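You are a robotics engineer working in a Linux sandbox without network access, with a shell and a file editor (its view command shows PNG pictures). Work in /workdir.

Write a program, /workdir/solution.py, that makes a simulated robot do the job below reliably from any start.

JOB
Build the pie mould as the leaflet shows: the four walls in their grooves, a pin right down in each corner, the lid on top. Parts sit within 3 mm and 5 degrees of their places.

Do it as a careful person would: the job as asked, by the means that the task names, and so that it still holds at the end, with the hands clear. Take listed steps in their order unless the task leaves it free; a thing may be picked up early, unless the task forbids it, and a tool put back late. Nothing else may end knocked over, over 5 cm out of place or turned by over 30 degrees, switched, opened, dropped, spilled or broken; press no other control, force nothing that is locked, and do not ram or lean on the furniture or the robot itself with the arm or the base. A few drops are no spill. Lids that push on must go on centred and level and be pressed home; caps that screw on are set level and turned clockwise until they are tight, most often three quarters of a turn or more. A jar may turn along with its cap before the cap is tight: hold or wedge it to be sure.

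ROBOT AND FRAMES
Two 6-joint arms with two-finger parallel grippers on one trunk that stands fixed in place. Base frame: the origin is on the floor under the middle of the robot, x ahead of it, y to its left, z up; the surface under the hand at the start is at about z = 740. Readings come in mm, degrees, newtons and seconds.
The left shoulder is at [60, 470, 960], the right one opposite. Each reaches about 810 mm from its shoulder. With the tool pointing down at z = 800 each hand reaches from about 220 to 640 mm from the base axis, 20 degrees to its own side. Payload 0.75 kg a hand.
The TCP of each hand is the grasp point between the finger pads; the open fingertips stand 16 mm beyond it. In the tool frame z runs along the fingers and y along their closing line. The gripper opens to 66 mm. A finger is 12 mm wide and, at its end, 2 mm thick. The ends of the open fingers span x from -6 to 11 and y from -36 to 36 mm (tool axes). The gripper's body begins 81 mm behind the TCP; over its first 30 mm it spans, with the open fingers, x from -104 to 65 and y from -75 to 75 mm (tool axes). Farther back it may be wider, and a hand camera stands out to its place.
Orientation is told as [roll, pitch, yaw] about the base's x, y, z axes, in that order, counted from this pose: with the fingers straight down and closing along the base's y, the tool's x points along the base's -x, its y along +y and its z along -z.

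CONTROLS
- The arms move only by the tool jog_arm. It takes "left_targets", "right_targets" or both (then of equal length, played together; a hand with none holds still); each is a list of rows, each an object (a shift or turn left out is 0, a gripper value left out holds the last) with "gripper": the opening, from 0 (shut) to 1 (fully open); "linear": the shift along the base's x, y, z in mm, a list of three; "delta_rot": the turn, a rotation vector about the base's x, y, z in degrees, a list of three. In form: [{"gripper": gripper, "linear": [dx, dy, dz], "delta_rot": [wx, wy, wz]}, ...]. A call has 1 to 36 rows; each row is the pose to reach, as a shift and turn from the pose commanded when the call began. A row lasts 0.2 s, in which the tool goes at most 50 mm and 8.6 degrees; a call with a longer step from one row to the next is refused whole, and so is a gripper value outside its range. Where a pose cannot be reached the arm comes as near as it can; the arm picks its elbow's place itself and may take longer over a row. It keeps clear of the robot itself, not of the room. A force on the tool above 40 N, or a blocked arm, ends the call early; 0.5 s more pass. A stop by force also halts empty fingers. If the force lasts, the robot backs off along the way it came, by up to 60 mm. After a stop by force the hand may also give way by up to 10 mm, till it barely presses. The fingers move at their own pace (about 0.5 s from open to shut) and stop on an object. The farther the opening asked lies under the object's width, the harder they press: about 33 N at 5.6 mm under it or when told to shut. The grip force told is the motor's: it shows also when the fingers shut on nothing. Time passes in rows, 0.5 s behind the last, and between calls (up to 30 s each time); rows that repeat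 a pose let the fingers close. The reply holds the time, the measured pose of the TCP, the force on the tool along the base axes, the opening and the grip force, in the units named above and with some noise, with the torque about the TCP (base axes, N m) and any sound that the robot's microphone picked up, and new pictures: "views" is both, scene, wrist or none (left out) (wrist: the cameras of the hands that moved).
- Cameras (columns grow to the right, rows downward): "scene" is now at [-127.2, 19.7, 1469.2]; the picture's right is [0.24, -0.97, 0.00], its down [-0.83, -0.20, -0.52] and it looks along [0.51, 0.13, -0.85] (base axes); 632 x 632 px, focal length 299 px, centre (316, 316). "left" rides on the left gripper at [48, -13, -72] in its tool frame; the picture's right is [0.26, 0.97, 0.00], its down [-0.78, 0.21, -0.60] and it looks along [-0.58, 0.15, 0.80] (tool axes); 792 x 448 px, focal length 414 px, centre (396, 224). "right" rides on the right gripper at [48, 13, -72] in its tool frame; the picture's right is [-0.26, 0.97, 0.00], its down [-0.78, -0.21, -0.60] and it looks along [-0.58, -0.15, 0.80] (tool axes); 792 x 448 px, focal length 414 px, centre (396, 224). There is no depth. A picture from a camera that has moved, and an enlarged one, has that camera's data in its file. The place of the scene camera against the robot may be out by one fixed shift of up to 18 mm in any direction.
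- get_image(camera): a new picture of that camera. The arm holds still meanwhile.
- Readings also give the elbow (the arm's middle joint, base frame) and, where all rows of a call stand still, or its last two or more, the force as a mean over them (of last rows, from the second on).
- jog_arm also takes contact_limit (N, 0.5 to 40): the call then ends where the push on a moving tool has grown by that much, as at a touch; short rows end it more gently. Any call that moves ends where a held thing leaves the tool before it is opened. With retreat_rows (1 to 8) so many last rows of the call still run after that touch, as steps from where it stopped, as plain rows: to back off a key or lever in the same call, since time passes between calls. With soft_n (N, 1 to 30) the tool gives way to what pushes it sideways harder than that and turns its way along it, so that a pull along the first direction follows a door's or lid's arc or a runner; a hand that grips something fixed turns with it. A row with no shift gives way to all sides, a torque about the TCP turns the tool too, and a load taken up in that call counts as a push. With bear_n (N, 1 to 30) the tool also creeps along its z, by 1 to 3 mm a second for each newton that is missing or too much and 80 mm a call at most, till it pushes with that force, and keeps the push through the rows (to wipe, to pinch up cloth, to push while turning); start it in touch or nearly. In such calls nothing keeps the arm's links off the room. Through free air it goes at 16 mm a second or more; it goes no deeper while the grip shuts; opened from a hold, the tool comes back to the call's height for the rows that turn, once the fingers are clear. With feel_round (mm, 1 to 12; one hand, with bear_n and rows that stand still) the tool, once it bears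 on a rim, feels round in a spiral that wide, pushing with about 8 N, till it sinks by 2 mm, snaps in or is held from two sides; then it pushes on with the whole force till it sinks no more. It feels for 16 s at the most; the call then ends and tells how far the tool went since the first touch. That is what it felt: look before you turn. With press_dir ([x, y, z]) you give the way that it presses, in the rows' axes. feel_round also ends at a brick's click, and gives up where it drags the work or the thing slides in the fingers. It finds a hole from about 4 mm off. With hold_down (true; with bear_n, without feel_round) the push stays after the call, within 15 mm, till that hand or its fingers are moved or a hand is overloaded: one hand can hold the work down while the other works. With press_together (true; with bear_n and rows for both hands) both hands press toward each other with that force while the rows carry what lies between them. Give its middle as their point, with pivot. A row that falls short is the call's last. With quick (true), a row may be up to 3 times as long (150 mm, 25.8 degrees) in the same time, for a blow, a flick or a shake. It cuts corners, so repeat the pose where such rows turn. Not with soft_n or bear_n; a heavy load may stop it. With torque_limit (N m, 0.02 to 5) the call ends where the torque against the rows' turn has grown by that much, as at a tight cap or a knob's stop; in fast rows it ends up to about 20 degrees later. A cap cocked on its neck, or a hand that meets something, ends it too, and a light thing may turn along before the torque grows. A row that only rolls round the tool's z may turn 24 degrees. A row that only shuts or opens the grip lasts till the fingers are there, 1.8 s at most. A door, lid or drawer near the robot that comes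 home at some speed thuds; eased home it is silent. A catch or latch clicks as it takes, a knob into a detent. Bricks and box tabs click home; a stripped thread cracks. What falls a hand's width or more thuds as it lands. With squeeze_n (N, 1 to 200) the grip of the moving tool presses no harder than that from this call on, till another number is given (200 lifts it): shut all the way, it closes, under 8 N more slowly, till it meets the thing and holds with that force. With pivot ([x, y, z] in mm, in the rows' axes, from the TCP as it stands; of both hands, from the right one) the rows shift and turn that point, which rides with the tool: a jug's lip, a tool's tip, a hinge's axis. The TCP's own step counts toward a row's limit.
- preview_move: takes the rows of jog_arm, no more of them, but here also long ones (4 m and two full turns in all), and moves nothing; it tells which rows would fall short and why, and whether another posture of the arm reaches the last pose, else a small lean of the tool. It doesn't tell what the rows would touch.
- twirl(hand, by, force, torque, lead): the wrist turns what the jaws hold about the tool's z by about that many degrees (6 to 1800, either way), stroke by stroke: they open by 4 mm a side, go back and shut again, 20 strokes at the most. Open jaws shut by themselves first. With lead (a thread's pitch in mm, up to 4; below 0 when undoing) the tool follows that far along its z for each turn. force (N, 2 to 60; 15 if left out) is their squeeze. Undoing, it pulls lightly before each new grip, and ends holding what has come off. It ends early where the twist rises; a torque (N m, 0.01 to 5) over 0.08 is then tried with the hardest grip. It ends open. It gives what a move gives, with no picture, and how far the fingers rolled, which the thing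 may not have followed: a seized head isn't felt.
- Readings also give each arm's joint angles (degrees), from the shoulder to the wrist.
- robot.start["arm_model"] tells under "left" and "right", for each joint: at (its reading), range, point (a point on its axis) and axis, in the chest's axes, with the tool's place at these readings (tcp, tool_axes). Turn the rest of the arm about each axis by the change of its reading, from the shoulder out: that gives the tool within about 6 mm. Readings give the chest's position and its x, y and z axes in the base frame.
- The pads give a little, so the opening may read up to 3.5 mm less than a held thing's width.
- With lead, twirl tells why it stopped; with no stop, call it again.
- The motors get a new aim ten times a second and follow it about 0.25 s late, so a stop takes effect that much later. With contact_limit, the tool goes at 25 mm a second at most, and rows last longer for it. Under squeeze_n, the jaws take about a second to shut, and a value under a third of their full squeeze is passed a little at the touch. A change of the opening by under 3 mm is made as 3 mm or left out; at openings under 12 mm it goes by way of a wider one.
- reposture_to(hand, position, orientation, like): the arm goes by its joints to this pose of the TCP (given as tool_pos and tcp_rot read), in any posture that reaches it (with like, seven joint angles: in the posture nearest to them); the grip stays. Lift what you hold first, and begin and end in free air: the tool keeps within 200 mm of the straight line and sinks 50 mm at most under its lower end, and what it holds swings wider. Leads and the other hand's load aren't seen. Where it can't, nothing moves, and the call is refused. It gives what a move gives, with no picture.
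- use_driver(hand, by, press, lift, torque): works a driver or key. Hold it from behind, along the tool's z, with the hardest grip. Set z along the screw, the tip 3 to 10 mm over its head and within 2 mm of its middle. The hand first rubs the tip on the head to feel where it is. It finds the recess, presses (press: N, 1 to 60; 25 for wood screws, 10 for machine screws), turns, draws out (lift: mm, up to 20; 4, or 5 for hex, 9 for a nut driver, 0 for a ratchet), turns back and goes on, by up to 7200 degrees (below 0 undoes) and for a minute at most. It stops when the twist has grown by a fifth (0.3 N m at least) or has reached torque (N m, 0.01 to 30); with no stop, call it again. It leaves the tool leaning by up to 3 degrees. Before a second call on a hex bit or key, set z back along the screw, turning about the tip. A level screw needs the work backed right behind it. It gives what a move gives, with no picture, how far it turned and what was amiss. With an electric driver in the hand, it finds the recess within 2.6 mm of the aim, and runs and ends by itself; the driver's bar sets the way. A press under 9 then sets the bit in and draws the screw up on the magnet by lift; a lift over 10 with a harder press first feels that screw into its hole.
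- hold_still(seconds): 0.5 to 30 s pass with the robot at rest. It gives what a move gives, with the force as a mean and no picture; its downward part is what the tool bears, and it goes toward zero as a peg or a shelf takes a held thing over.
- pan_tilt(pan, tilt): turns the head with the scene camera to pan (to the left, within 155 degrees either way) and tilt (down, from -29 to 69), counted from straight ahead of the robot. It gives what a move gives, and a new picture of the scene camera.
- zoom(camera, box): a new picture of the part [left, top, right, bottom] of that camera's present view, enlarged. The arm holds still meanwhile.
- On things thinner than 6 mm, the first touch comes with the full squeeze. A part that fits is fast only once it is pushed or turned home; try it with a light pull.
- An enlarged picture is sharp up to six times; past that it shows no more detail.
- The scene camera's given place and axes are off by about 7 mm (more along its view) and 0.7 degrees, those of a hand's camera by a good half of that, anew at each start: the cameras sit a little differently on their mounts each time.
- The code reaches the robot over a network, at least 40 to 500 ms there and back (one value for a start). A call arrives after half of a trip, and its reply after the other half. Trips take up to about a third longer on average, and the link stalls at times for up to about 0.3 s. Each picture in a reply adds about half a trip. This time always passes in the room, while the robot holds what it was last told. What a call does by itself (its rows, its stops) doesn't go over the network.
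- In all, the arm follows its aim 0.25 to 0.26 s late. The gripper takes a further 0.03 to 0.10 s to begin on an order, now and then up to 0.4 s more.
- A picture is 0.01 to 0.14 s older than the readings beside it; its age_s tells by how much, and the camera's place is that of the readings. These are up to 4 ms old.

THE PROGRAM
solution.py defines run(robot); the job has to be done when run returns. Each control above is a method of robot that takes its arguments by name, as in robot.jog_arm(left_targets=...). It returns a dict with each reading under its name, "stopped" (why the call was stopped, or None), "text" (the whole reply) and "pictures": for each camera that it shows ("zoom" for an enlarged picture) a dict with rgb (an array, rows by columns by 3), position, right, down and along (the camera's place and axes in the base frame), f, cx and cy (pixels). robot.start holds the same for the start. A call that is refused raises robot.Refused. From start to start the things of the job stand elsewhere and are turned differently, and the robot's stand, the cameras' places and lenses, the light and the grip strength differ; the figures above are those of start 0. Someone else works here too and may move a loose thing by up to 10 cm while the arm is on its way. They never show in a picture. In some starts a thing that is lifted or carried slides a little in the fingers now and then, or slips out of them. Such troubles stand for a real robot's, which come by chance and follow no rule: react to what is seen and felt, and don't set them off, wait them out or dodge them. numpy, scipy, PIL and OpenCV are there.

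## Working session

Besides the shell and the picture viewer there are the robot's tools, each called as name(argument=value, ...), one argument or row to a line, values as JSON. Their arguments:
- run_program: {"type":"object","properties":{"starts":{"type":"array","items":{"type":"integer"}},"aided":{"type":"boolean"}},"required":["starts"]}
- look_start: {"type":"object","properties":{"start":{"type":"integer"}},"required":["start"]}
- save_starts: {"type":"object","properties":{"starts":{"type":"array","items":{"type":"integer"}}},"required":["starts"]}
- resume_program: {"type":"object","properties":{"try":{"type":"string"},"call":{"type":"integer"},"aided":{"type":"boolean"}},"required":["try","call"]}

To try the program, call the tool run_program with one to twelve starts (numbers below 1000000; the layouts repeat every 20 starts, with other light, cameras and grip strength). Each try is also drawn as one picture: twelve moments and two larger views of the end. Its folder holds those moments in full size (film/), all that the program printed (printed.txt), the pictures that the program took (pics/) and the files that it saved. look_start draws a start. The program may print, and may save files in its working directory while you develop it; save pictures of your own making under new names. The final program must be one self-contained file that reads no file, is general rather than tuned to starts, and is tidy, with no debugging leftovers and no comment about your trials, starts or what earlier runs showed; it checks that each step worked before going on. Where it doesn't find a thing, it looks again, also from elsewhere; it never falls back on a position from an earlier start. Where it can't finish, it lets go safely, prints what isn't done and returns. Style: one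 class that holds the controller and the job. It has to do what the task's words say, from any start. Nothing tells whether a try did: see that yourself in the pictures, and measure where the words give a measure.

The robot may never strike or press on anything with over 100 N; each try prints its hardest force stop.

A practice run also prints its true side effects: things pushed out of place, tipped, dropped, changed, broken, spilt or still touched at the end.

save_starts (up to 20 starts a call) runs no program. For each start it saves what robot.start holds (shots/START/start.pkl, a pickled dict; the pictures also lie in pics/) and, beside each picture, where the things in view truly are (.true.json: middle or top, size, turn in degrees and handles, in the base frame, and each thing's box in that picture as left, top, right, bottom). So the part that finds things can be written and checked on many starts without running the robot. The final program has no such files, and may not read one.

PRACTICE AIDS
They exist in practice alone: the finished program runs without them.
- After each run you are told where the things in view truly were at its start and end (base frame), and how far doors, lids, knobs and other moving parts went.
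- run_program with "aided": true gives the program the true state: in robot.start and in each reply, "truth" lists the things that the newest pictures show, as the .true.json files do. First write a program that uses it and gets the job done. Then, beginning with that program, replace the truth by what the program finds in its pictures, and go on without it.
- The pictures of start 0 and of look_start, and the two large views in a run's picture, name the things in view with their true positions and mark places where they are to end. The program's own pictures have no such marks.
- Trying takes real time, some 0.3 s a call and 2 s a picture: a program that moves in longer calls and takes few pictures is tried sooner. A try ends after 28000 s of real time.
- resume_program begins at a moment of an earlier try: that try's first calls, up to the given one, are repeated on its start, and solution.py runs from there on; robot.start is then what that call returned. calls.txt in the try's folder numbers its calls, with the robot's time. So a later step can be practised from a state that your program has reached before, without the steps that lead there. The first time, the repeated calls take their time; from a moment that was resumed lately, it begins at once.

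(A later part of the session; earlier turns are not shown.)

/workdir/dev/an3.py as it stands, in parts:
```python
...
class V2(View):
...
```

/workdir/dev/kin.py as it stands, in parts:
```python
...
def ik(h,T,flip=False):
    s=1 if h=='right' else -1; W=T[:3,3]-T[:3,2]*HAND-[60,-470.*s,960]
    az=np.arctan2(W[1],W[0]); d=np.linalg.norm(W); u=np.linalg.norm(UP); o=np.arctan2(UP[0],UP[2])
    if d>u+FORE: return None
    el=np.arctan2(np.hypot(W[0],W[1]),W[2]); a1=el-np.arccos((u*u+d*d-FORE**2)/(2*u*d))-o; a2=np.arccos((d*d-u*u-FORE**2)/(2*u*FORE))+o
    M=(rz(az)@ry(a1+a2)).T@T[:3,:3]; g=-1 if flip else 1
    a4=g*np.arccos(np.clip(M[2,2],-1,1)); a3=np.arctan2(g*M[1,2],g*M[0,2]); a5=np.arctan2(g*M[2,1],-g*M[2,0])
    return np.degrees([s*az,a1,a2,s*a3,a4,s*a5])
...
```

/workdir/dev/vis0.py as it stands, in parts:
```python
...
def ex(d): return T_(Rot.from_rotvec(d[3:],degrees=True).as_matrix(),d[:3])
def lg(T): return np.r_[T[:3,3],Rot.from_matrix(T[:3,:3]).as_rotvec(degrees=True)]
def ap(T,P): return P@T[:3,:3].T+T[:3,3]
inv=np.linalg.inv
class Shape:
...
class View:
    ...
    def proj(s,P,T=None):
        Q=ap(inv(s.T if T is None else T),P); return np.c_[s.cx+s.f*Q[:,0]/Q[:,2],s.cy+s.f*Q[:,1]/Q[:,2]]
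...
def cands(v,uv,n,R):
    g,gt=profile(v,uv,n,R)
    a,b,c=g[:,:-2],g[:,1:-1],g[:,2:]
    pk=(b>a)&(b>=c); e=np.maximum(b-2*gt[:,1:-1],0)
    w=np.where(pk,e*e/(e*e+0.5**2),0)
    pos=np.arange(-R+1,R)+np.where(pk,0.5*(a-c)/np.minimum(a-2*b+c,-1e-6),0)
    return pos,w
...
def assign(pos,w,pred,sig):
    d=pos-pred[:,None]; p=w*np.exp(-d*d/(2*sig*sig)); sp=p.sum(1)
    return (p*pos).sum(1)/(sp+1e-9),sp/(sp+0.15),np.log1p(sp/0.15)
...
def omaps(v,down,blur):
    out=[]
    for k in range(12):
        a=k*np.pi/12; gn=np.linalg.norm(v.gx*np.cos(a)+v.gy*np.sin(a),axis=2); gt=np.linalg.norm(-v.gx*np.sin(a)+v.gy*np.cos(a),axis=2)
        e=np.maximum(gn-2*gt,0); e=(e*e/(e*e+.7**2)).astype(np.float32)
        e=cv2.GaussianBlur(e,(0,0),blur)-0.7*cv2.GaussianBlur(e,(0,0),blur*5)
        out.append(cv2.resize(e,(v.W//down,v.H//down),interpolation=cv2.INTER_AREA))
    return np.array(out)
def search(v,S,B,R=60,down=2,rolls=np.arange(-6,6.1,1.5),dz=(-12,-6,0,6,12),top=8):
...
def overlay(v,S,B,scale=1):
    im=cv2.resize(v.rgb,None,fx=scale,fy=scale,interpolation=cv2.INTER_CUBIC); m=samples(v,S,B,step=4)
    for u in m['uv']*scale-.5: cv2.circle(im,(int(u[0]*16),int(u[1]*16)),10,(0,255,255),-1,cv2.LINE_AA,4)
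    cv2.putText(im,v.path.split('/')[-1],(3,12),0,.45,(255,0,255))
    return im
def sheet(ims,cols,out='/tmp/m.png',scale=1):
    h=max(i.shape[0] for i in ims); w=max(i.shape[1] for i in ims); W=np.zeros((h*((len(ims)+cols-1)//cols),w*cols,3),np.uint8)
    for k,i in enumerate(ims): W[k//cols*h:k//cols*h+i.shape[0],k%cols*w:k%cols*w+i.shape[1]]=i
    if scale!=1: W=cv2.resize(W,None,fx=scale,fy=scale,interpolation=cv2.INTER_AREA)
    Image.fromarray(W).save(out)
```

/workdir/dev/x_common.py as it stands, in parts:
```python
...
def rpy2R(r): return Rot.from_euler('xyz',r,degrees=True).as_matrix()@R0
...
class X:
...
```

```bash
cd /workdir; cat dev/mont.py; python dev/mont.py 007_start4 2 1 5 10 12 14 17 37; 
```

```text
import sys,glob
from PIL import Image, ImageDraw
def mont(fs,cols,out='/tmp/m.png',scale=1.0):
    ims=[Image.open(f).convert('RGB') for f in fs]
    w=max(i.width for i in ims); h=max(i.height for i in ims)
    W=Image.new('RGB',(w*cols,h*((len(ims)+cols-1)//cols)))
    for i,(im,f) in enumerate(zip(ims,fs)):
        ImageDraw.Draw(im).text((3,3),f.split('/')[-1],fill=(255,0,255))
        W.paste(im,((i%cols)*w,(i//cols)*h))
    if scale!=1: W=W.resize((int(W.width*scale),int(W.height*scale)),Image.LANCZOS)
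    W.save(out)
if __name__=='__main__':
    run=glob.glob(f'/workdir/runs/{int(sys.argv[1]):03d}_*')[0]
    cols=int(sys.argv[2]); scale=float(sys.argv[3])
    al=sorted(f for f in glob.glob(f'{run}/pics/*.png') if '/000_' not in f)
    mont([al[int(a)] for a in sys.argv[4:]],cols,scale=scale)Traceback (most recent call last):
  File "/workdir/dev/mont.py", line 13, in <module>
    run=glob.glob(f'/workdir/runs/{int(sys.argv[1]):03d}_*')[0]
                                   ~~~^^^^^^^^^^^^^
ValueError: invalid literal for int() with base 10: '007_start4'
```

View /tmp/m.png

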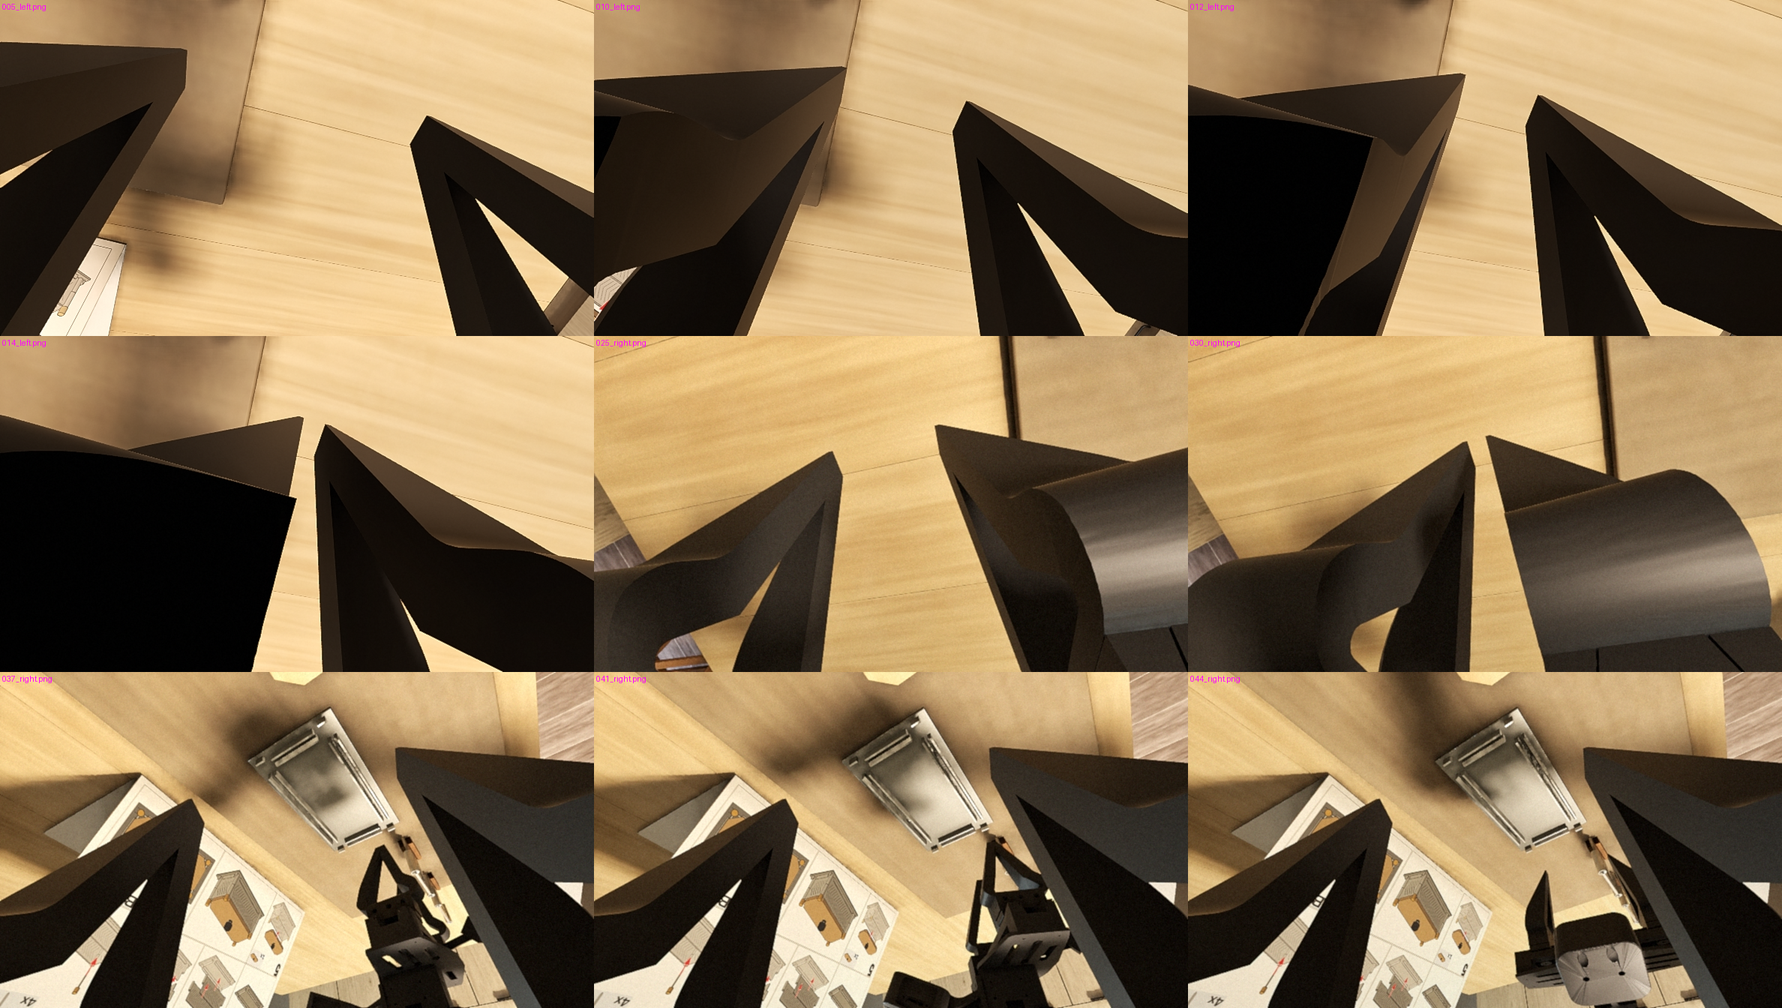

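```bash
cd /workdir/dev; cat > fing.py <<'EOF'
from vis0 import *
from x_common import rpy2R
from scipy.optimize import least_squares
import pickle
np.set_printoptions(suppress=True,linewidth=200,precision=2)
XN={'left':ex([48.3,-12.75,-71.2,-31.177,-23.949,72.444]),'right':ex([48.24,12.79,-71.6,-25.679,-33.342,100.795])}
def segs(g,gap):
    xa,xb,t0,s1,s2,s3,k,y0=g; out=[]
    for s in (-1,1):
        y=gap/2+y0; L=40
        out+=[((xa,s*y,16),(xb,s*y,16)),((xb,s*y,16),(xb-s1*L,s*(y+k*L),16-L)),((xa,s*(y+t0),16),(xa+s2*25,s*(y+t0+s3*25),16-25))]
    return np.array(out,float)
def pr(X,f,P):
    Q=ap(inv(X),P); return np.c_[396+f*Q[:,0]/Q[:,2],224+f*Q[:,1]/Q[:,2]]
def dist(uv,p):
    t=uv[1]-uv[0]; t/=np.linalg.norm(t); return (np.array(p)-uv[0])@[-t[1],t[0]]
def r0(x):
    S=segs(x[:8],65.9); X=XN['left']@ex(x[8:]); U=[pr(X,414,s) for s in S]
    return np.r_[U[0][0]-(262,117),U[0][1]-(261,156),U[2][0]-(255,114),dist(U[1],(130,448)),dist(U[2],(0,148)),U[3][0]-(530,181),U[3][1]-(514,212),U[5][0]-(537,183),dist(U[4],(562,448)),dist(U[5],(792,327)),x[8:]/[3,3,6,.4,.4,.4],x[6]*100,x[7]*3]
s=least_squares(r0,np.r_[6,-6,2,.3,.3,.2,0,0,np.zeros(6)]); print(s.x,s.fun)
g=s.x[:8]
from an3 import V2
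V=[]
for st in range(20):
    d=pickle.load(open(f'/workdir/shots/{st}/start.pkl','rb'))
    for h in XN:
        v=V2(d['pictures'][h],np.zeros(3)); v.h=h; v.gap=d[h+'_finger_gap']; v.key=(st,h); v.mask=None; v.T=XN[h].copy(); V.append(v)
for n,h,a in zip((5,7,10,20,23,25),['left']*3+['right']*3,(1,.75,.5)*2):
    v=View(f'/workdir/runs/007_start4/pics/{n:03d}_{h}.png',np.zeros(3)); v.h=h; v.gap=65.9*a; v.key=(4,h); v.T=XN[h].copy(); v.a=a
    if a==1: V.append(v)
def shape(g,gap):
    s=Shape(False); s.segs=list(segs(g,gap)); return {'f':s}
B=[('f',np.eye(4))]
for v in V:
    v.T=XN[v.h].copy(); r=search(v,shape(g,v.gap),B,R=60,rolls=(-1,0,1),dz=(-16,-12,-8,-4,0,4,8,12,16),top=4); print(v.key,v.gap,round(v.f),np.round(r,2),lg(inv(XN[v.h])@v.T))
pickle.dump((g,[(v.key,v.T) for v in V]),open('fing0.pkl','wb'))
sheet([overlay(v,shape(g,v.gap),B) for v in V[:12]],3,scale=.8)
EOF
python fing.py
```

```text
[ 6.53 -3.46  1.83  0.19  0.24  0.34  0.   -0.03  0.06  0.5  -2.58  0.   -0.14  0.02] [ 0.97 -0.23 -0.89 -0.72 -0.27  0.79  0.08  0.    0.31 -0.03 -0.4   0.59  0.   -0.42  0.06  0.    0.02  0.17 -0.43  0.   -0.36  0.05  0.22 -0.08]
(0, 'left') 65.9 414 [  1.81 116.  ] [ 3.57  2.8  -2.    1.5  -1.91 -0.03]
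(0, 'right') 65.9 414 [  1.71 167.  ] [ 1.5   1.09 19.48 -0.19 -0.14  2.31]
(1, 'left') 66.1 414 [  1.78 129.  ] [ 4.43  0.79  4.21  0.85 -2.01 -0.22]
(1, 'right') 66.1 414 [  1.97 141.  ] [ 1.09  2.2  11.35  0.14  2.4   0.68]
(2, 'left') 66.0 414 [  1.71 121.  ] [ 3.75  1.26  0.91  1.36 -2.   -0.68]
(2, 'right') 66.0 414 [  1.63 134.  ] [-2.4   0.02  7.49  0.21  0.11  1.73]
(3, 'left') 66.0 414 [  1.64 144.  ] [-1.83  0.48 11.9   0.06 -1.11 -1.55]
(3, 'right') 66.0 414 [  1.68 148.  ] [ 1.18 -1.46 12.65  0.13  1.01  1.11]
(4, 'left') 66.0 414 [  1.93 150.  ] [ 0.09  4.31 13.79 -0.43 -1.59 -1.24]
(4, 'right') 66.0 414 [  1.7 151. ] [ 2.13 -1.89 13.45  0.2   1.18  1.62]
(5, 'left') 65.9 414 [  1.68 135.  ] [ 4.98  2.47  8.7   0.5  -2.6   0.89]
(5, 'right') 65.9 414 [  1.62 144.  ] [ 1.82  0.23 12.1   0.39  0.82  1.98]
(6, 'left') 66.1 414 [  1.64 125.  ] [ 5.67  2.88  3.97  1.04 -2.43  0.18]
(6, 'right') 66.1 414 [  1.84 123.  ] [-4.25 -1.68  1.57  1.42  2.05 -0.05]
(7, 'left') 66.0 414 [  1.85 135.  ] [ 1.67  0.43  7.95  0.65 -1.9  -0.24]
(7, 'right') 66.0 414 [  1.81 121.  ] [-2.19  2.94  1.86  1.21  1.85  0.37]
(8, 'left') 65.9 414 [  1.83 124.  ] [ 3.74  1.51  1.78  0.73 -1.64 -0.16]
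(8, 'right') 65.9 414 [  1.84 130.  ] [-5.76  1.95  6.63  0.68  1.66  0.21]
(9, 'left') 65.9 414 [  1.62 138.  ] [-1.95 -0.94  8.62  0.19 -0.43 -1.73]
(9, 'right') 65.9 414 [  1.66 128.  ] [ 1.78 -0.68  5.55  0.57  0.93  1.66]
(10, 'left') 66.0 414 [  1.56 119.  ] [ 5.58  0.19 -0.76  0.69 -2.81  0.88]
(10, 'right') 66.0 414 [  1.75 122.  ] [-5.14  2.78  2.34  0.88  1.55  0.41]
(11, 'left') 66.1 414 [  1.61 135.  ] [ 1.02 -3.34  6.96  0.43 -0.04 -1.5 ]
(11, 'right') 66.1 414 [  1.85 118.  ] [-0.59  6.64  1.56  1.    2.43  0.45]
(12, 'left') 66.1 414 [  1.78 117.  ] [ 1.46  3.93 -0.38  1.35 -1.97 -0.44]
(12, 'right') 66.1 414 [  1.92 146.  ] [-3.06  1.1  12.16  0.21  1.59  0.43]
(13, 'left') 65.9 414 [  1.6 147. ] [ 0.22 -2.05 11.66  0.25  0.08 -1.6 ]
(13, 'right') 65.9 414 [  1.85 125.  ] [-3.28  0.77  3.3   0.77  2.04 -0.19]
(14, 'left') 66.0 414 [  1.77 118.  ] [ 0.96  2.65 -0.43  1.04 -2.23 -0.08]
(14, 'right') 66.0 414 [  1.79 116.  ] [-2.3   1.2  -1.61  1.44  2.23  0.4 ]
(15, 'left') 66.0 414 [  1.76 118.  ] [ 2.2   2.07 -0.66  0.49 -2.39  0.22]
(15, 'right') 66.0 414 [  1.67 146.  ] [ 1.45 -1.12 12.2  -0.02  0.54  1.72]
(16, 'left') 66.1 414 [  1.78 126.  ] [ 4.79  2.05  2.5   1.76 -0.48 -0.37]
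(16, 'right') 66.1 414 [  1.76 106.  ] [-3.91  4.74 -6.75  2.27  1.81  0.04]
(17, 'left') 66.0 414 [  1.73 105.  ] [ 3.26  4.87 -8.08  1.25 -1.88 -0.61]
(17, 'right') 66.0 414 [  1.64 139.  ] [-2.73  0.64  9.86  0.31  3.   -0.59]
(18, 'left') 65.9 414 [  1.83 109.  ] [-1.61  5.63 -3.99  1.01 -2.84 -0.64]
(18, 'right') 65.9 414 [  1.68 151.  ] [ 1.34 -4.38 13.53  0.1   0.46  2.31]
(19, 'left') 66.1 414 [  1.66 143.  ] [ 8.52  3.32 11.76 -0.24 -1.71  0.6 ]
(19, 'right') 66.1 414 [  1.69 162.  ] [ 2.67 -1.3  17.49 -0.17  1.19  1.61]
(4, 'left') 65.9 414 [  1.97 146.  ] [ 0.18  4.31 13.93 -0.42 -1.66 -1.25]
(4, 'right') 65.9 414 [  1.52 150.  ] [ 2.03 -1.72 13.43  0.3   1.23  1.61]
```

View /tmp/m.png

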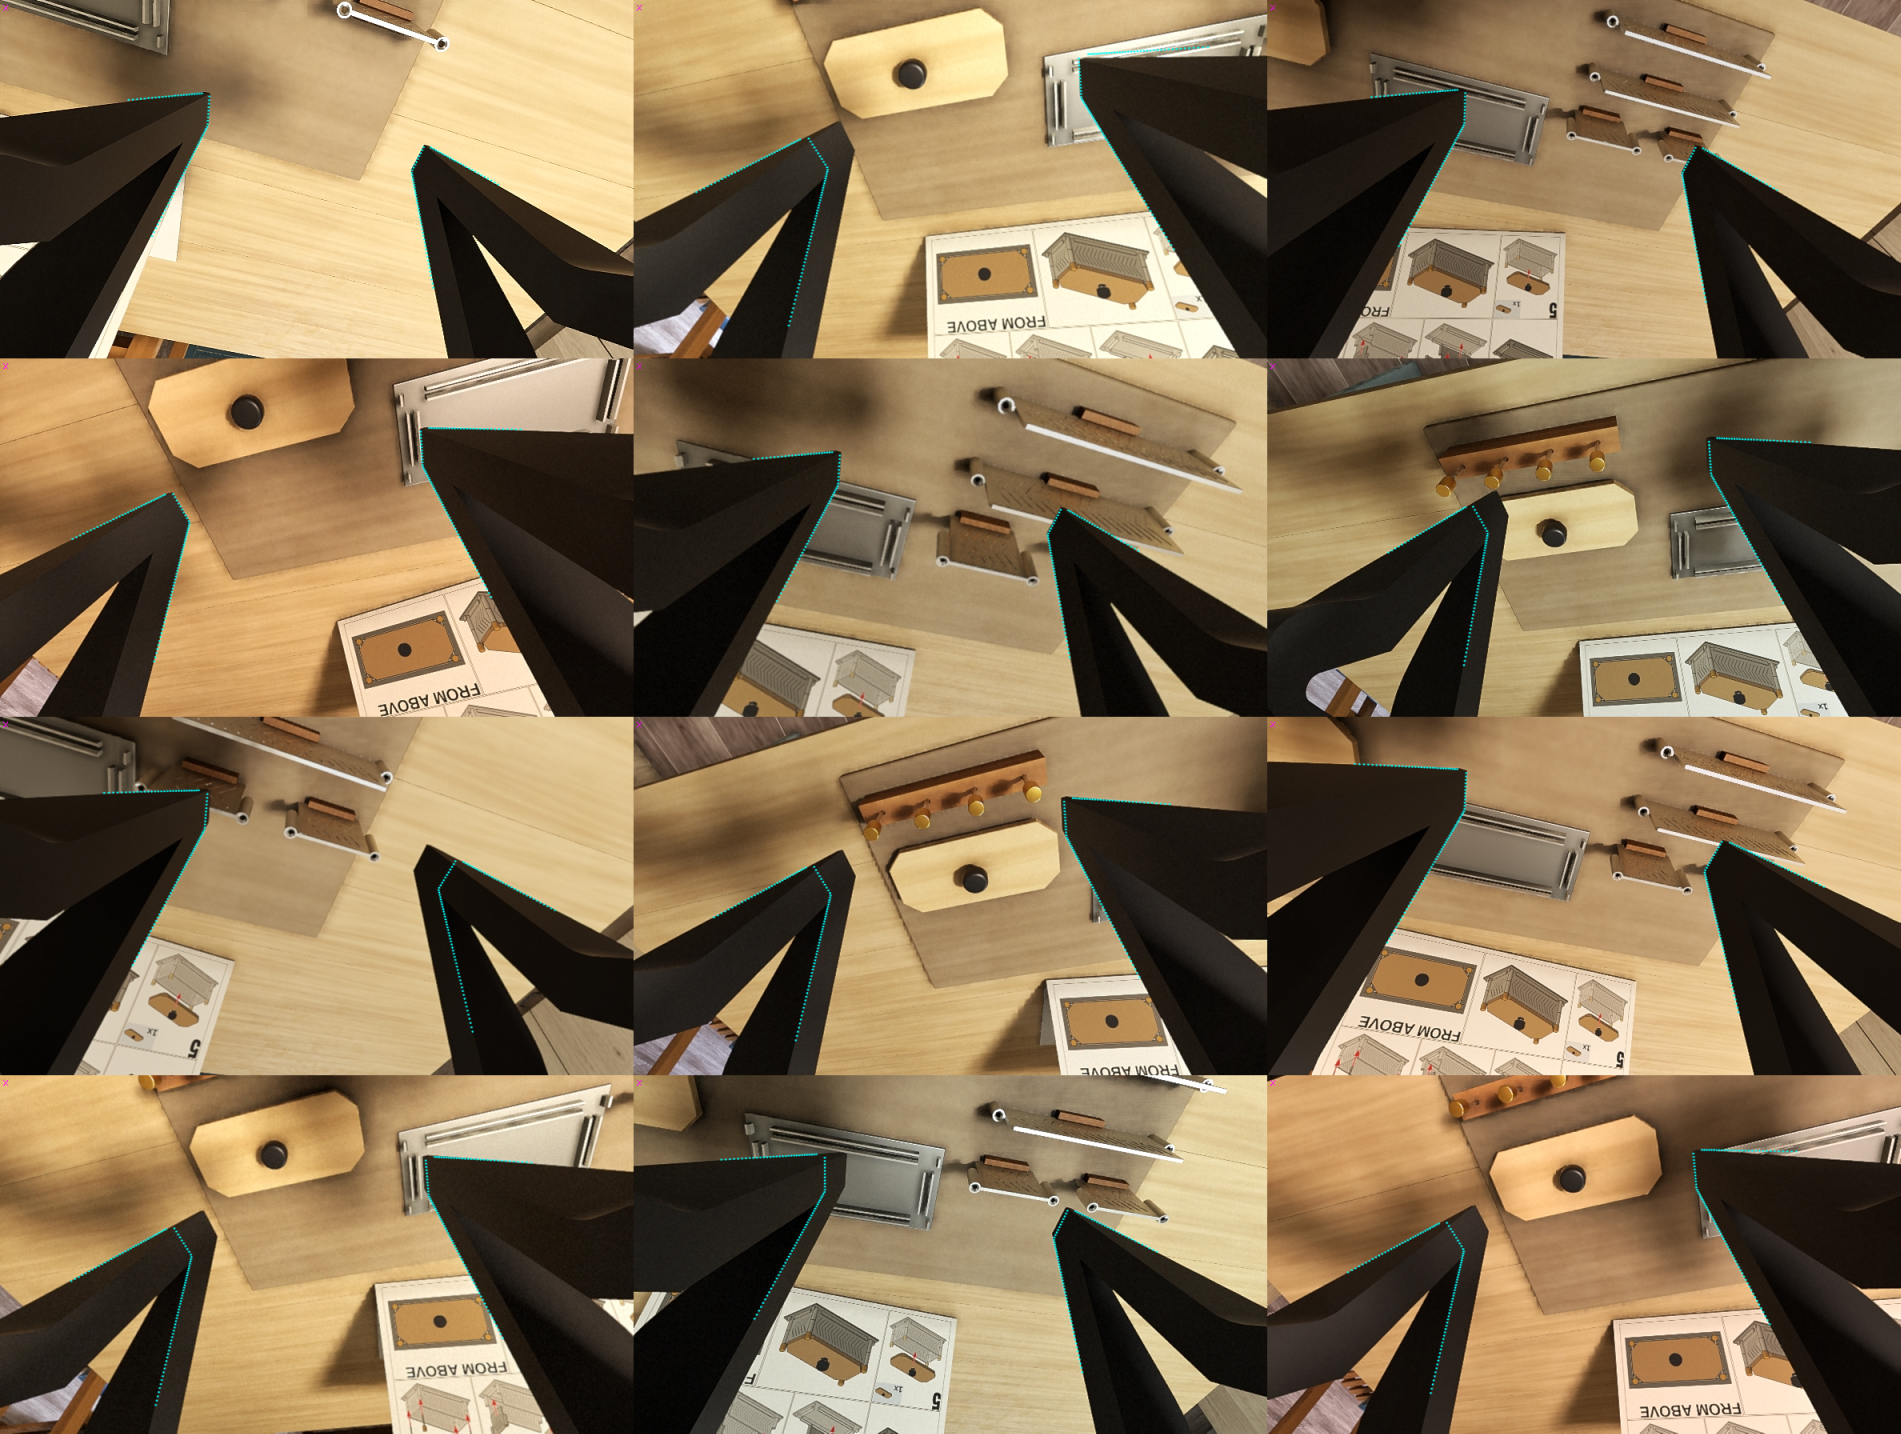

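```bash
cd /workdir/dev; cat > fing2.py <<'EOF'
exec(open('fing.py').read().split("for v in V:\n    v.T=XN")[0])
def pts(g,gap,n=(4,14,12)):
    S=segs(g,gap); P=[];D=[]
    for i,s in enumerate(S):
        t=(np.arange(n[i%3])+.5)/n[i%3]; P.append(s[0]+t[:,None]*(s[1]-s[0])); D.append(np.tile(s[1]-s[0],(len(t),1)))
    return np.concatenate(P),np.concatenate(D)
def un(v,T,P,D):
    uv=v.proj(P,T); t=v.proj(P+.001*D,T)-uv; t/=np.linalg.norm(t,axis=1)[:,None]; return uv,np.c_[-t[:,1],t[:,0]]
for n,h,a in zip((7,10,23,25),['left']*2+['right']*2,(.75,.5)*2):
    v=View(f'/workdir/runs/007_start4/pics/{n:03d}_{h}.png',np.zeros(3)); v.h=h; v.gap=65.9*a; v.key=(4,h); V.append(v)
keys=sorted({v.key for v in V}); X={}
for v in V:
    if v.key in X: continue
    M=omaps(v,1,2.5); P,D=pts(g,v.gap); T0=XN[v.h]; uv,n=un(v,T0,P,D); o=np.round(np.arctan2(n[:,1],n[:,0])/np.pi*12).astype(int)%12
    H=np.stack(np.meshgrid(np.arange(-10,10.1,.7),np.arange(-10,10.1,.7),np.arange(-25,25.1,1)),-1).reshape(-1,3)
    Q=ap(inv(T0),P)[None]-H[:,None]; u=np.clip(396+v.f*Q[...,0]/Q[...,2],0,791).astype(int); w=np.clip(224+v.f*Q[...,1]/Q[...,2],0,447).astype(int)
    sc=M[o[None],w,u].mean(1); X[v.key]=np.r_[H[sc.argmax()],0,0,0]
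x=np.r_[g,np.ravel([X[k] for k in keys])]
for it,sg in enumerate((5,3,2,1.5,1,1)):
    obs=[]
    for v in V:
        i=8+6*keys.index(v.key); P,D=pts(x[:8],v.gap); uv,n=un(v,XN[v.h]@ex(x[i:i+6]),P,D); pos,w=cands(v,uv,n,14); z,c,sc=assign(pos,w,np.zeros(len(P)),sg)
        c*=(uv[:,0]>3)&(uv[:,0]<789)&(uv[:,1]<445)
        obs.append((v,i,uv+z[:,None]*n,n,np.sqrt(c)))
    def res(x):
        r=[np.sum((v.proj(pts(x[:8],v.gap)[0],XN[v.h]@ex(x[i:i+6]))-q)*n,1)*c for v,i,q,n,c in obs]
        return np.r_[np.concatenate(r),(x[8:].reshape(-1,6)/[4,4,8,.4,.4,.4]).ravel(),x[7]*3]
    x=least_squares(res,x,loss='soft_l1',max_nfev=6).x; r=res(x)[:60*len(V)]; print(sg,x[:8].round(3).tolist(),r.std(),np.mean([o[4].mean() for o in obs]))
E=x[8:].reshape(-1,6)
for k,e in zip(keys,E): print(k,e)
for h in XN: print(h,E[[k[1]==h for k in keys]].mean(0),E[[k[1]==h for k in keys]].std(0))
print(r.reshape(-1,60).mean(0))
for v,i,*_ in obs: v.T=XN[v.h]@ex(x[i:i+6])
sheet([overlay(v,shape(x[:8],v.gap),B) for v in V[:8]+V[-4:]],3,scale=.7)
EOF
time python fing2.py; python an3c.py | grep -A1 "start4 " | head; python an3c.py | grep " s  "
```

```text
[ 6.53 -3.46  1.83  0.19  0.24  0.34  0.   -0.03  0.06  0.5  -2.58  0.   -0.14  0.02] [ 0.97 -0.23 -0.89 -0.72 -0.27  0.79  0.08  0.    0.31 -0.03 -0.4   0.59  0.   -0.42  0.06  0.    0.02  0.17 -0.43  0.   -0.36  0.05  0.22 -0.08]
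5 [6.481, -3.09, 2.178, 0.32, 0.218, 0.404, 0.081, -0.334] 1.142185482362243 0.9158469976585664
3 [8.557, -0.991, 2.766, 0.352, 0.22, 0.386, 0.096, 0.04] 0.6588910439260558 0.9167989576074432
2 [8.788, -1.033, 2.224, 0.353, 0.211, 0.409, 0.096, 0.271] 0.48303789270998404 0.9108219144075658
1.5 [8.885, -1.053, 1.931, 0.352, 0.205, 0.422, 0.096, 0.281] 0.3789396335900749 0.906018325464515
1 [8.908, -1.06, 1.828, 0.349, 0.204, 0.425, 0.094, 0.227] 0.27027645368064673 0.8951641832092883
1 [8.92, -1.063, 1.783, 0.348, 0.203, 0.427, 0.094, 0.22] 0.26829723509511016 0.8952639434971977
(0, 'left') [ 0.26 -0.83 -4.88  0.2   0.02  0.05]
(0, 'right') [-2.75  4.18  5.76 -0.05 -0.14  0.13]
(1, 'left') [ 1.45 -2.23  1.48 -0.13 -0.13 -0.13]
(1, 'right') [ 4.93  0.13  9.52 -0.09 -0.03  0.17]
(2, 'left') [ 0.58 -2.15 -1.91  0.17 -0.09 -0.57]
(2, 'right') [-5.92  2.92 -7.62 -0.1  -0.11  0.27]
(3, 'left') [-0.21  3.79 -3.63 -0.1   0.04 -0.01]
(3, 'right') [-0.94  1.62 -2.86 -0.06  0.06 -0.49]
(4, 'left') [-1.16  0.46 20.96 -0.03  1.08  0.45]
(4, 'right') [ 0.33  1.32 -2.06  0.1   0.07 -0.03]
(5, 'left') [-1.32  2.55 -2.21  0.11 -0.06  0.25]
(5, 'right') [-0.61  2.37 -3.07 -0.33  0.01 -0.02]
(6, 'left') [-0.64  2.71 -7.31  0.46  0.11 -0.5 ]
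(6, 'right') [-0.91 -5.47 -1.19  0.04  0.04 -0.08]
(7, 'left') [-1.66 -2.22  5.62 -0.03  0.21  0.01]
(7, 'right') [ 1.15 -0.14 -0.81  0.23 -0.14  0.14]
(8, 'left') [ 0.84 -1.47 -1.01 -0.19  0.15 -0.01]
(8, 'right') [-3.65 -0.47  3.83  0.05  0.18  0.03]
(9, 'left') [ 0.03  1.91 -7.45 -0.18  0.47 -0.06]
(9, 'right') [  0.12   1.88 -10.94   0.01  -0.05   0.04]
(10, 'left') [ -1.49  -0.71 -11.64  -0.11   0.1   -0.02]
(10, 'right') [-2.75  0.14 -0.73  0.09  0.01  0.27]
(11, 'left') [ 4.53 -1.16 -8.46 -0.11  0.17  0.18]
(11, 'right') [ 3.23  4.01 -0.86  0.32  0.22  0.03]
(12, 'left') [-2.15  0.81 -3.    0.37  0.12 -0.21]
(12, 'right') [-0.64 -0.95  9.82 -0.1  -0.1   0.1 ]
(13, 'left') [ 3.29  0.84 -3.33  0.05  0.51 -0.04]
(13, 'right') [-0.   -2.23  0.62 -0.14  0.03 -0.35]
(14, 'left') [-3.07 -0.61 -2.95  0.01  0.07  0.15]
(14, 'right') [ 1.68 -2.55 -4.35  0.1  -0.05  0.24]
(15, 'left') [-1.63 -0.97 -3.34 -0.41 -0.17  0.41]
(15, 'right') [-0.75  2.14 -3.44 -0.15 -0.33  0.12]
(16, 'left') [ 3.63 -2.15 -0.17  0.13  0.39 -0.13]
(16, 'right') [-0.97 -0.41 -9.91  0.16  0.12 -0.18]
(17, 'left') [ -0.35   1.29 -11.19   0.03   0.09  -0.46]
(17, 'right') [ 4.38  0.55  0.15  0.02 -0.01 -0.08]
(18, 'left') [-6.65  2.2  -6.22 -0.06 -0.13 -0.23]
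(18, 'right') [-1.37 -1.76 -1.97 -0.22 -0.21  0.54]
(19, 'left') [ 3.8   4.57 -0.68 -0.16  0.08 -0.11]
(19, 'right') [ 0.75  2.06  2.32 -0.22  0.07 -0.03]
left [-0.1   0.33 -2.57  0.    0.15 -0.05] [2.56 2.05 6.74 0.2  0.28 0.26]
right [-0.23  0.47 -0.89 -0.02 -0.02  0.04] [2.52 2.3  5.3  0.16 0.13 0.22]
[-0.08 -0.02 -0.    0.01 -0.04  0.01  0.03 -0.    0.02  0.02  0.02  0.01  0.   -0.03 -0.03 -0.03 -0.01 -0.01  0.01  0.06  0.06  0.05  0.01  0.03  0.01 -0.02 -0.   -0.02 -0.02 -0.03  0.06  0.01 -0.01
 -0.05  0.01  0.02 -0.01 -0.01 -0.04 -0.03 -0.05  0.    0.03  0.03  0.01  0.05  0.02  0.   -0.02  0.04  0.12  0.03  0.1   0.05  0.02 -0.    0.    0.   -0.01 -0.03]
005_start4 left
         rms [0.6  0.37 0.37 0.11 0.19 0.04]  [0. 0. 0.]
--
005_start4 right
         rms [0.7  0.49 1.03 0.12 0.12 0.09]  [0. 0. 0.]
   s     rms [0.44 0.35 0.37 0.11 0.19 0.04] [ 0.17  0.06  0.23 -0.78 -0.59  0.52 -2.15  2.79 12.83 -0.14 -0.06 -0.04] [-0.84 -1.27  1.17]
   s     rms [0.58 0.55 1.02 0.11 0.11 0.05] [ 0.48  0.46 -0.47 -1.38  0.39 -0.57  0.71  0.74 -1.13 -0.04  0.05  0.01] [0.3  0.85 2.09]
   s     rms [0.32 0.63 0.48 0.14 0.13 0.06] [ 0.4  -0.04  0.29 -1.35 -2.14  3.5   4.29 -1.8  -6.65 -0.29  0.25  0.01] [-5.06 -0.5   1.85]
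   s     rms [0.55 0.39 0.4  0.1  0.17 0.07] [ 0.05  0.33  0.04 -0.5   1.46 -2.74  3.5   4.2  -0.03  0.42  0.17 -0.01] [5.47 0.69 3.64]
real	0m55.631s
user	1m0.564s
sys	0m1.018s
```

View /tmp/m.png

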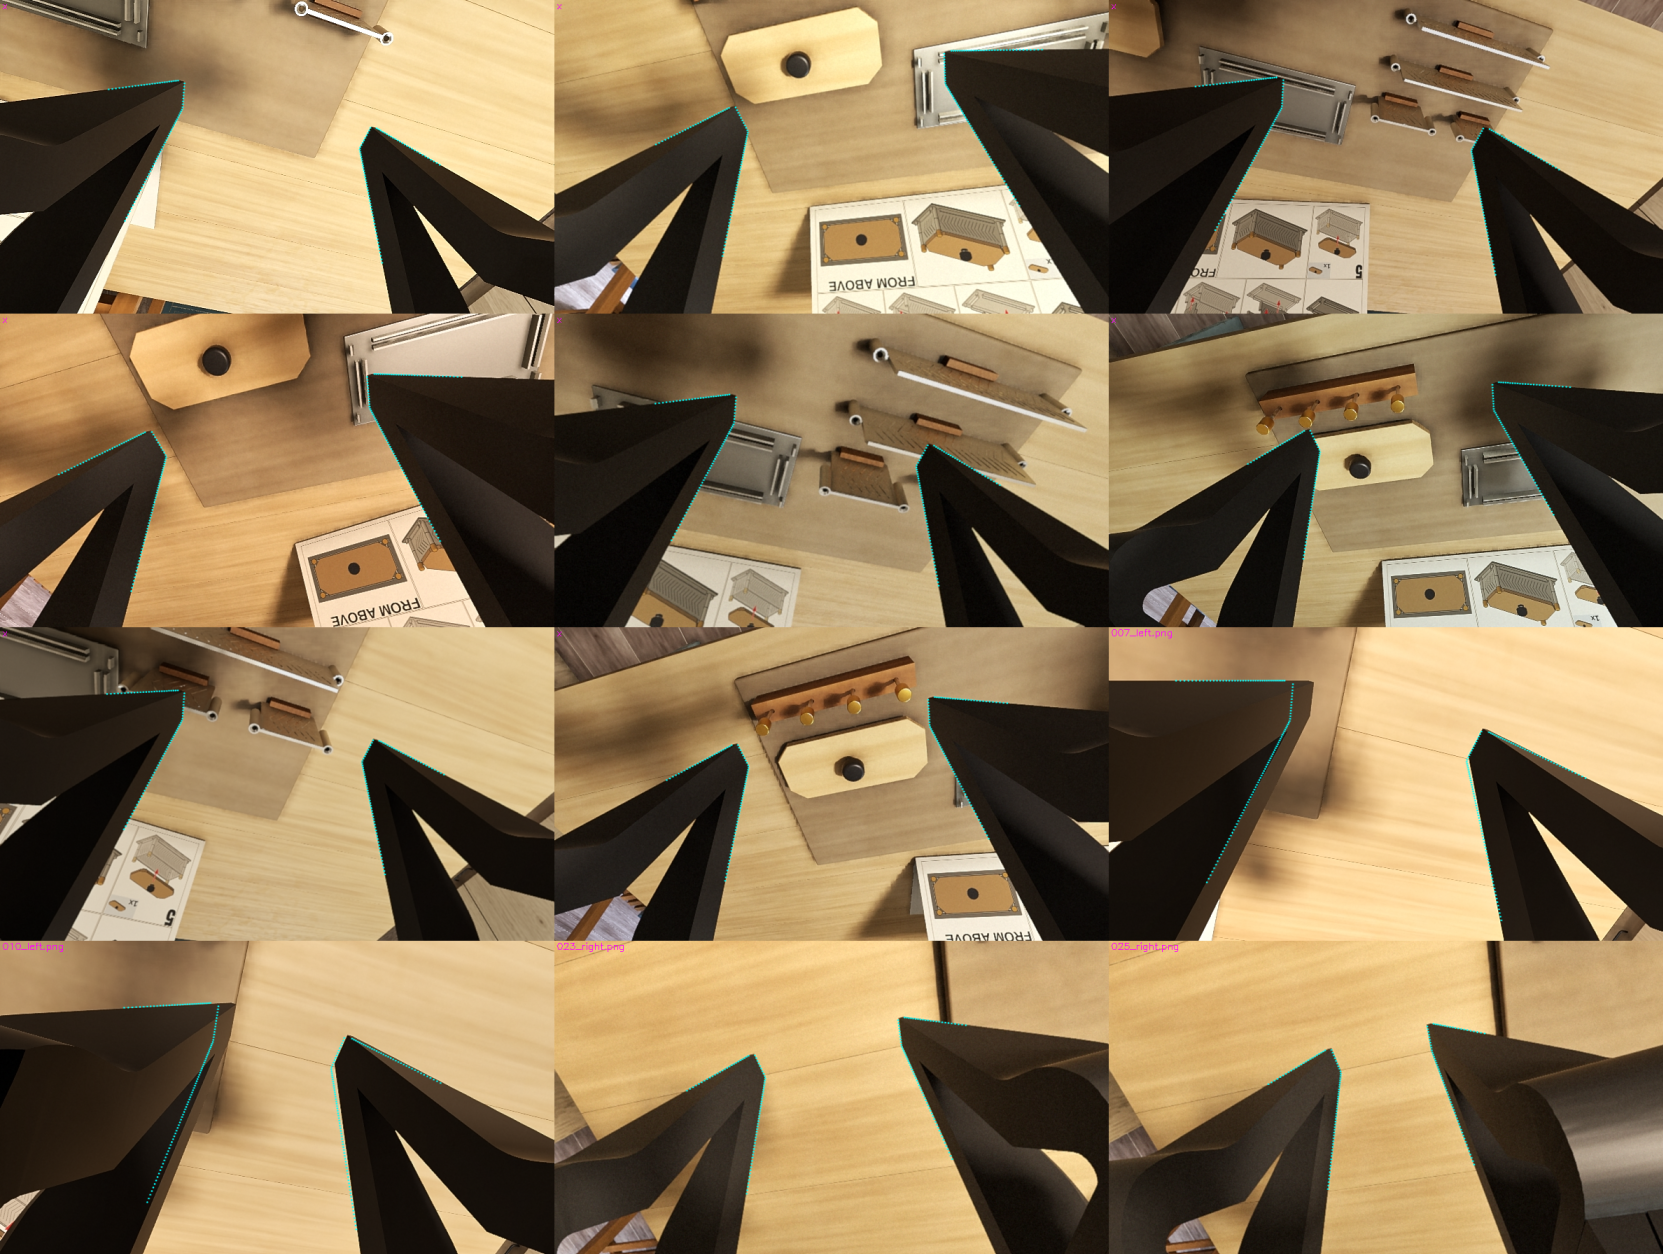

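```bash
cd /workdir/dev; sed -i 's/^keys=sorted/g=np.array([8.92,-1.063,1.783,0.348,0.203,0.427,0.094,0.22])\nkeys=sorted/' fing2.py; python fing2.py | grep -E "^1 |\((4|11),|^left|^right"; cat x4.py; cat > sag.py <<'EOF'
import pickle
from kin import *
from x_common import rpy2R
np.set_printoptions(suppress=True,linewidth=200,precision=2)
for run in ('006_start11','005_start4'):
    L=pickle.load(open(f'/workdir/runs/{run}/log.pkl','rb')); print(run,len(L)); last={}
    n=0
    for tag,o in L:
        if isinstance(tag,tuple) and tag[0]!='pic' and len(tag)==3:
            t,h,qc=tag; T=np.eye(4); T[:3,:3]=rpy2R(o[h+'_tcp_rot']); T[:3,3]=o[h+'_tool_pos']; q=ik(h,T)
            if h in last and np.abs(q-last[h]).max()>4 and n<28: print(h[0],q.round(),'d',qc-q,'dir',np.sign(q-last[h]).astype(int)); n+=1
            last[h]=q
EOF
python sag.py
```

```text
1 [8.911, -1.061, 1.825, 0.349, 0.203, 0.426, 0.094, 0.233] 0.2712461168182666 0.895394763072478
1 [8.921, -1.065, 1.783, 0.348, 0.203, 0.427, 0.094, 0.227] 0.2693801681177416 0.895453558366195
(4, 'left') [-1.2   0.46 20.98 -0.02  1.11  0.45]
(4, 'right') [ 0.34  1.32 -2.08  0.1   0.06 -0.03]
(11, 'left') [ 4.53 -1.16 -8.48 -0.11  0.17  0.18]
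(11, 'right') [ 3.23  4.01 -0.87  0.32  0.21  0.03]
left [-0.1   0.33 -2.58  0.    0.15 -0.05] [2.57 2.05 6.75 0.2  0.28 0.26]
right [-0.23  0.47 -0.91 -0.02 -0.02  0.04] [2.52 2.31 5.3  0.16 0.13 0.22]
def TT(R,p):
    T=np.eye(4); T[:3,:3]=R; T[:3,3]=p; return T
def run(robot):
    np.set_printoptions(suppress=True,linewidth=200,precision=2)
    x=XJ(robot); x.init(); h='left'
    def show(t):
        q=x.qm(h); Tm=fk(h,q); Tc=fk(h,x.qc[h])
        print(t,x.o['clock'],q-x.qc[h],Tm[:3,3]-Tc[:3,3],x.o[h+'_ft_force'],x.o[h+'_wrist_torque'])
    T=TT(toolR(-90,30),[500,100,900]); q0=ik(h,T)
    o=robot.reposture_to(hand=h,position=T[:3,3].tolist(),orientation=R2rpy(T[:3,:3]).tolist(),like=np.insert(q0,2,0).tolist())
    x.keep(o); x.qc[h]=q0; print(q0); show('rep')
    for k in range(6): x.keep(robot.hold_still(seconds=.5)); show('hold')
    for k in range(6): x.path(h,[q0]); show('zero')
    def at(d): return ik(h,TT(T[:3,:3],T[:3,3]+d))
    for k in range(1,13):
        x.path(h,[at([0,0,-k*1.5])]); show('down')
        if k%3==0: x.keep(robot.hold_still(seconds=1)); show('  hold')
    for rep in range(3):
        x.path(h,[at([0,0,-18+k*6]) for k in range(1,7)]); show('up')
        x.keep(robot.hold_still(seconds=1)); show('  hold')
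        x.path(h,[at([0,0,18-k*1.0]) for k in range(1,37)]); show('slowdown')
        x.keep(robot.hold_still(seconds=1)); show('  hold')
    for rep in range(4):
        q1=at([0,0,-18]); A=np.array([1,1.2,1,1,1,1.5])
        x.path(h,[q1+A*(-1)**k*(1-k/14) for k in range(15)]); show('dither')
        x.keep(robot.hold_still(seconds=1)); show('  hold')
    for k in range(1,9):
        x.path(h,[at([k*1.,0,-18])]*2); show('x')
    x.done()
006_start11 57
l [ 32.  39.  69.  29.  62. -69.] d [-0.07 -2.25 -0.75  0.1  -0.09  0.25] dir [-1 -1 -1 -1  1  1]
l [ 32.  39.  71.  30.  58. -72.] d [-0.05 -0.41 -0.23  0.24 -0.22 -0.16] dir [-1  1  1  1 -1 -1]
l [ 32.  38.  69.  29.  62. -70.] d [-0.04 -1.97 -1.24  0.05  0.12  0.3 ] dir [-1 -1 -1 -1  1  1]
l [ 32.  39.  71.  30.  57. -72.] d [-0.02 -0.41 -0.32  0.21 -0.16 -0.08] dir [-1  1  1  1 -1 -1]
l [ 32.  39.  69.  29.  62. -70.] d [-0.05 -2.12 -1.11  0.05  0.14  0.31] dir [ 1 -1 -1 -1  1  1]
l [ 32.  39.  71.  30.  58. -72.] d [-0.01 -0.54 -0.    0.28 -0.28 -0.28] dir [-1  1  1  1 -1 -1]
005_start4 176
l [ 29.  23.  85.  11.  47. 156.] d [-0.22 -0.05  0.27  2.31 -2.03 -1.63] dir [ 1  1 -1  1 -1  1]
l [ 57.  15.  96.   4.  66. -22.] d [ 1.04 -0.77  0.51 -1.74 -0.99  1.  ] dir [ 1 -1  1 -1  1 -1]
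l [ 55.  -4. 124.  -6.  56.  60.] d [-0.24  0.87 -0.19 -0.14 -0.32  0.59] dir [-1 -1  1 -1 -1  1]
l [ 48.  32.  74.  29.  65. 103.] d [-0.69  0.7  -1.02  1.57  0.07 -1.08] dir [-1  1 -1  1  1  1]
l [ 40.  -6. 128.   1.  60.  -8.] d [ 0.55  0.47  0.52 -1.56 -1.44  1.24] dir [-1 -1  1 -1 -1 -1]
l [ 34.  16.  88.  17.  70. 127.] d [-1.04  0.44 -0.23  2.12 -0.86 -1.41] dir [-1  1 -1  1  1  1]
l [ 16. -18. 131.  18.  72. -26.] d [ 0.86  0.03  0.93 -1.17 -1.96  0.57] dir [-1 -1  1  1  1 -1]
l [50. 25. 84.  5. 96.  9.] d [ 0.65  0.78 -0.8  -0.88 -0.29  0.53] dir [ 1  1 -1 -1  1  1]
l [ 46.  21.  94.  -0.  74. -14.] d [ 0.47 -0.88  0.76 -1.52 -1.33  0.75] dir [-1 -1  1 -1 -1 -1]
l [ 55.  31.  60.  -0. 104.  -6.] d [ 0.67  0.09 -0.19 -1.26 -0.68  0.49] dir [ 1  1 -1  1  1  1]
l [ 42.  50.  42.   2.  96. -36.] d [ 0.47 -0.77  0.89 -1.15 -1.95 -0.07] dir [-1  1 -1  1 -1 -1]
l [ 23.   2. 120.  46.  34. 107.] d [-1.19  0.02  0.61  4.48  0.06 -4.53] dir [-1 -1  1  1 -1  1]
l [ 42.  38.  66.  -1.  82. -42.] d [ 0.88 -0.36  0.52 -1.63 -1.94  0.4 ] dir [ 1  1 -1 -1  1 -1]
l [ 39.  34.  65.  -2.  85. -63.] d [ 0.11 -2.46  2.18 -1.19 -2.82  0.2 ] dir [-1 -1 -1 -1  1 -1]
l [ 39.   9. 120.  50.  29. 102.] d [-0.74  0.03  0.46  4.91  0.25 -5.22] dir [-1 -1  1  1 -1  1]
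l [ 33.  23.  72.  -5. 111. -14.] d [ 0.36 -0.17  0.59 -1.34 -1.2   0.12] dir [-1  1 -1 -1  1 -1]
l [ 43.  26.  87.   5.  58. -19.] d [ 0.64  0.37  0.57 -1.68 -1.52  1.19] dir [ 1  1  1  1 -1 -1]
l [ 43.  27.  87.   1.  57. -19.] d [ 0.62  0.1   0.06 -1.92 -1.01  1.46] dir [ 1 -1  1 -1 -1 -1]
l [ 43.  27.  88.   5.  54. -19.] d [ 0.6   0.11 -0.03 -1.78 -1.3   1.52] dir [ 1 -1  1  1 -1 -1]
l [ 43.  27.  88.   5.  57. -23.] d [ 0.66  0.03 -0.06 -1.82 -1.11  1.19] dir [-1  1  1  1 -1 -1]
l [ -3. -16. 112.   1.  84.  -3.] d [ 0.48 -0.26  1.21 -1.3  -1.02  1.11] dir [-1 -1  1 -1  1  1]
r [  50.   12.  112.  -28.   47. -135.] d [-0.03 -0.21  1.16 -0.91 -3.14  0.56] dir [ 1  1 -1 -1 -1 -1]
r [ 34.   1. 119.   2.  54.  -8.] d [ 0.37 -0.05  0.26 -1.46 -0.84  2.07] dir [-1 -1  1  1  1  1]
r [73. 23. 85. -8. 62. 39.] d [ 0.26  0.91 -1.51 -0.43  0.48  0.8 ] dir [ 1  1 -1 -1  1  1]
r [ 68.   0. 124. -15.  47.  58.] d [-0.34  0.04  0.12 -0.28 -0.33  0.78] dir [-1 -1  1 -1 -1  1]
r [  51.   13.   95.  -23.   46. -148.] d [-0.57 -0.54  1.3  -0.56 -3.49  0.45] dir [-1  1 -1 -1 -1 -1]
r [29. 24. 88. 28. 69. 17.] d [-0.15  0.86 -1.45 -0.27  0.32  0.37] dir [-1  1 -1  1  1  1]
r [22. 28. 84. 43. 78. 73.] d [-0.72  0.92 -0.89  1.39  0.49 -1.05] dir [-1  1 -1  1  1  1]
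```

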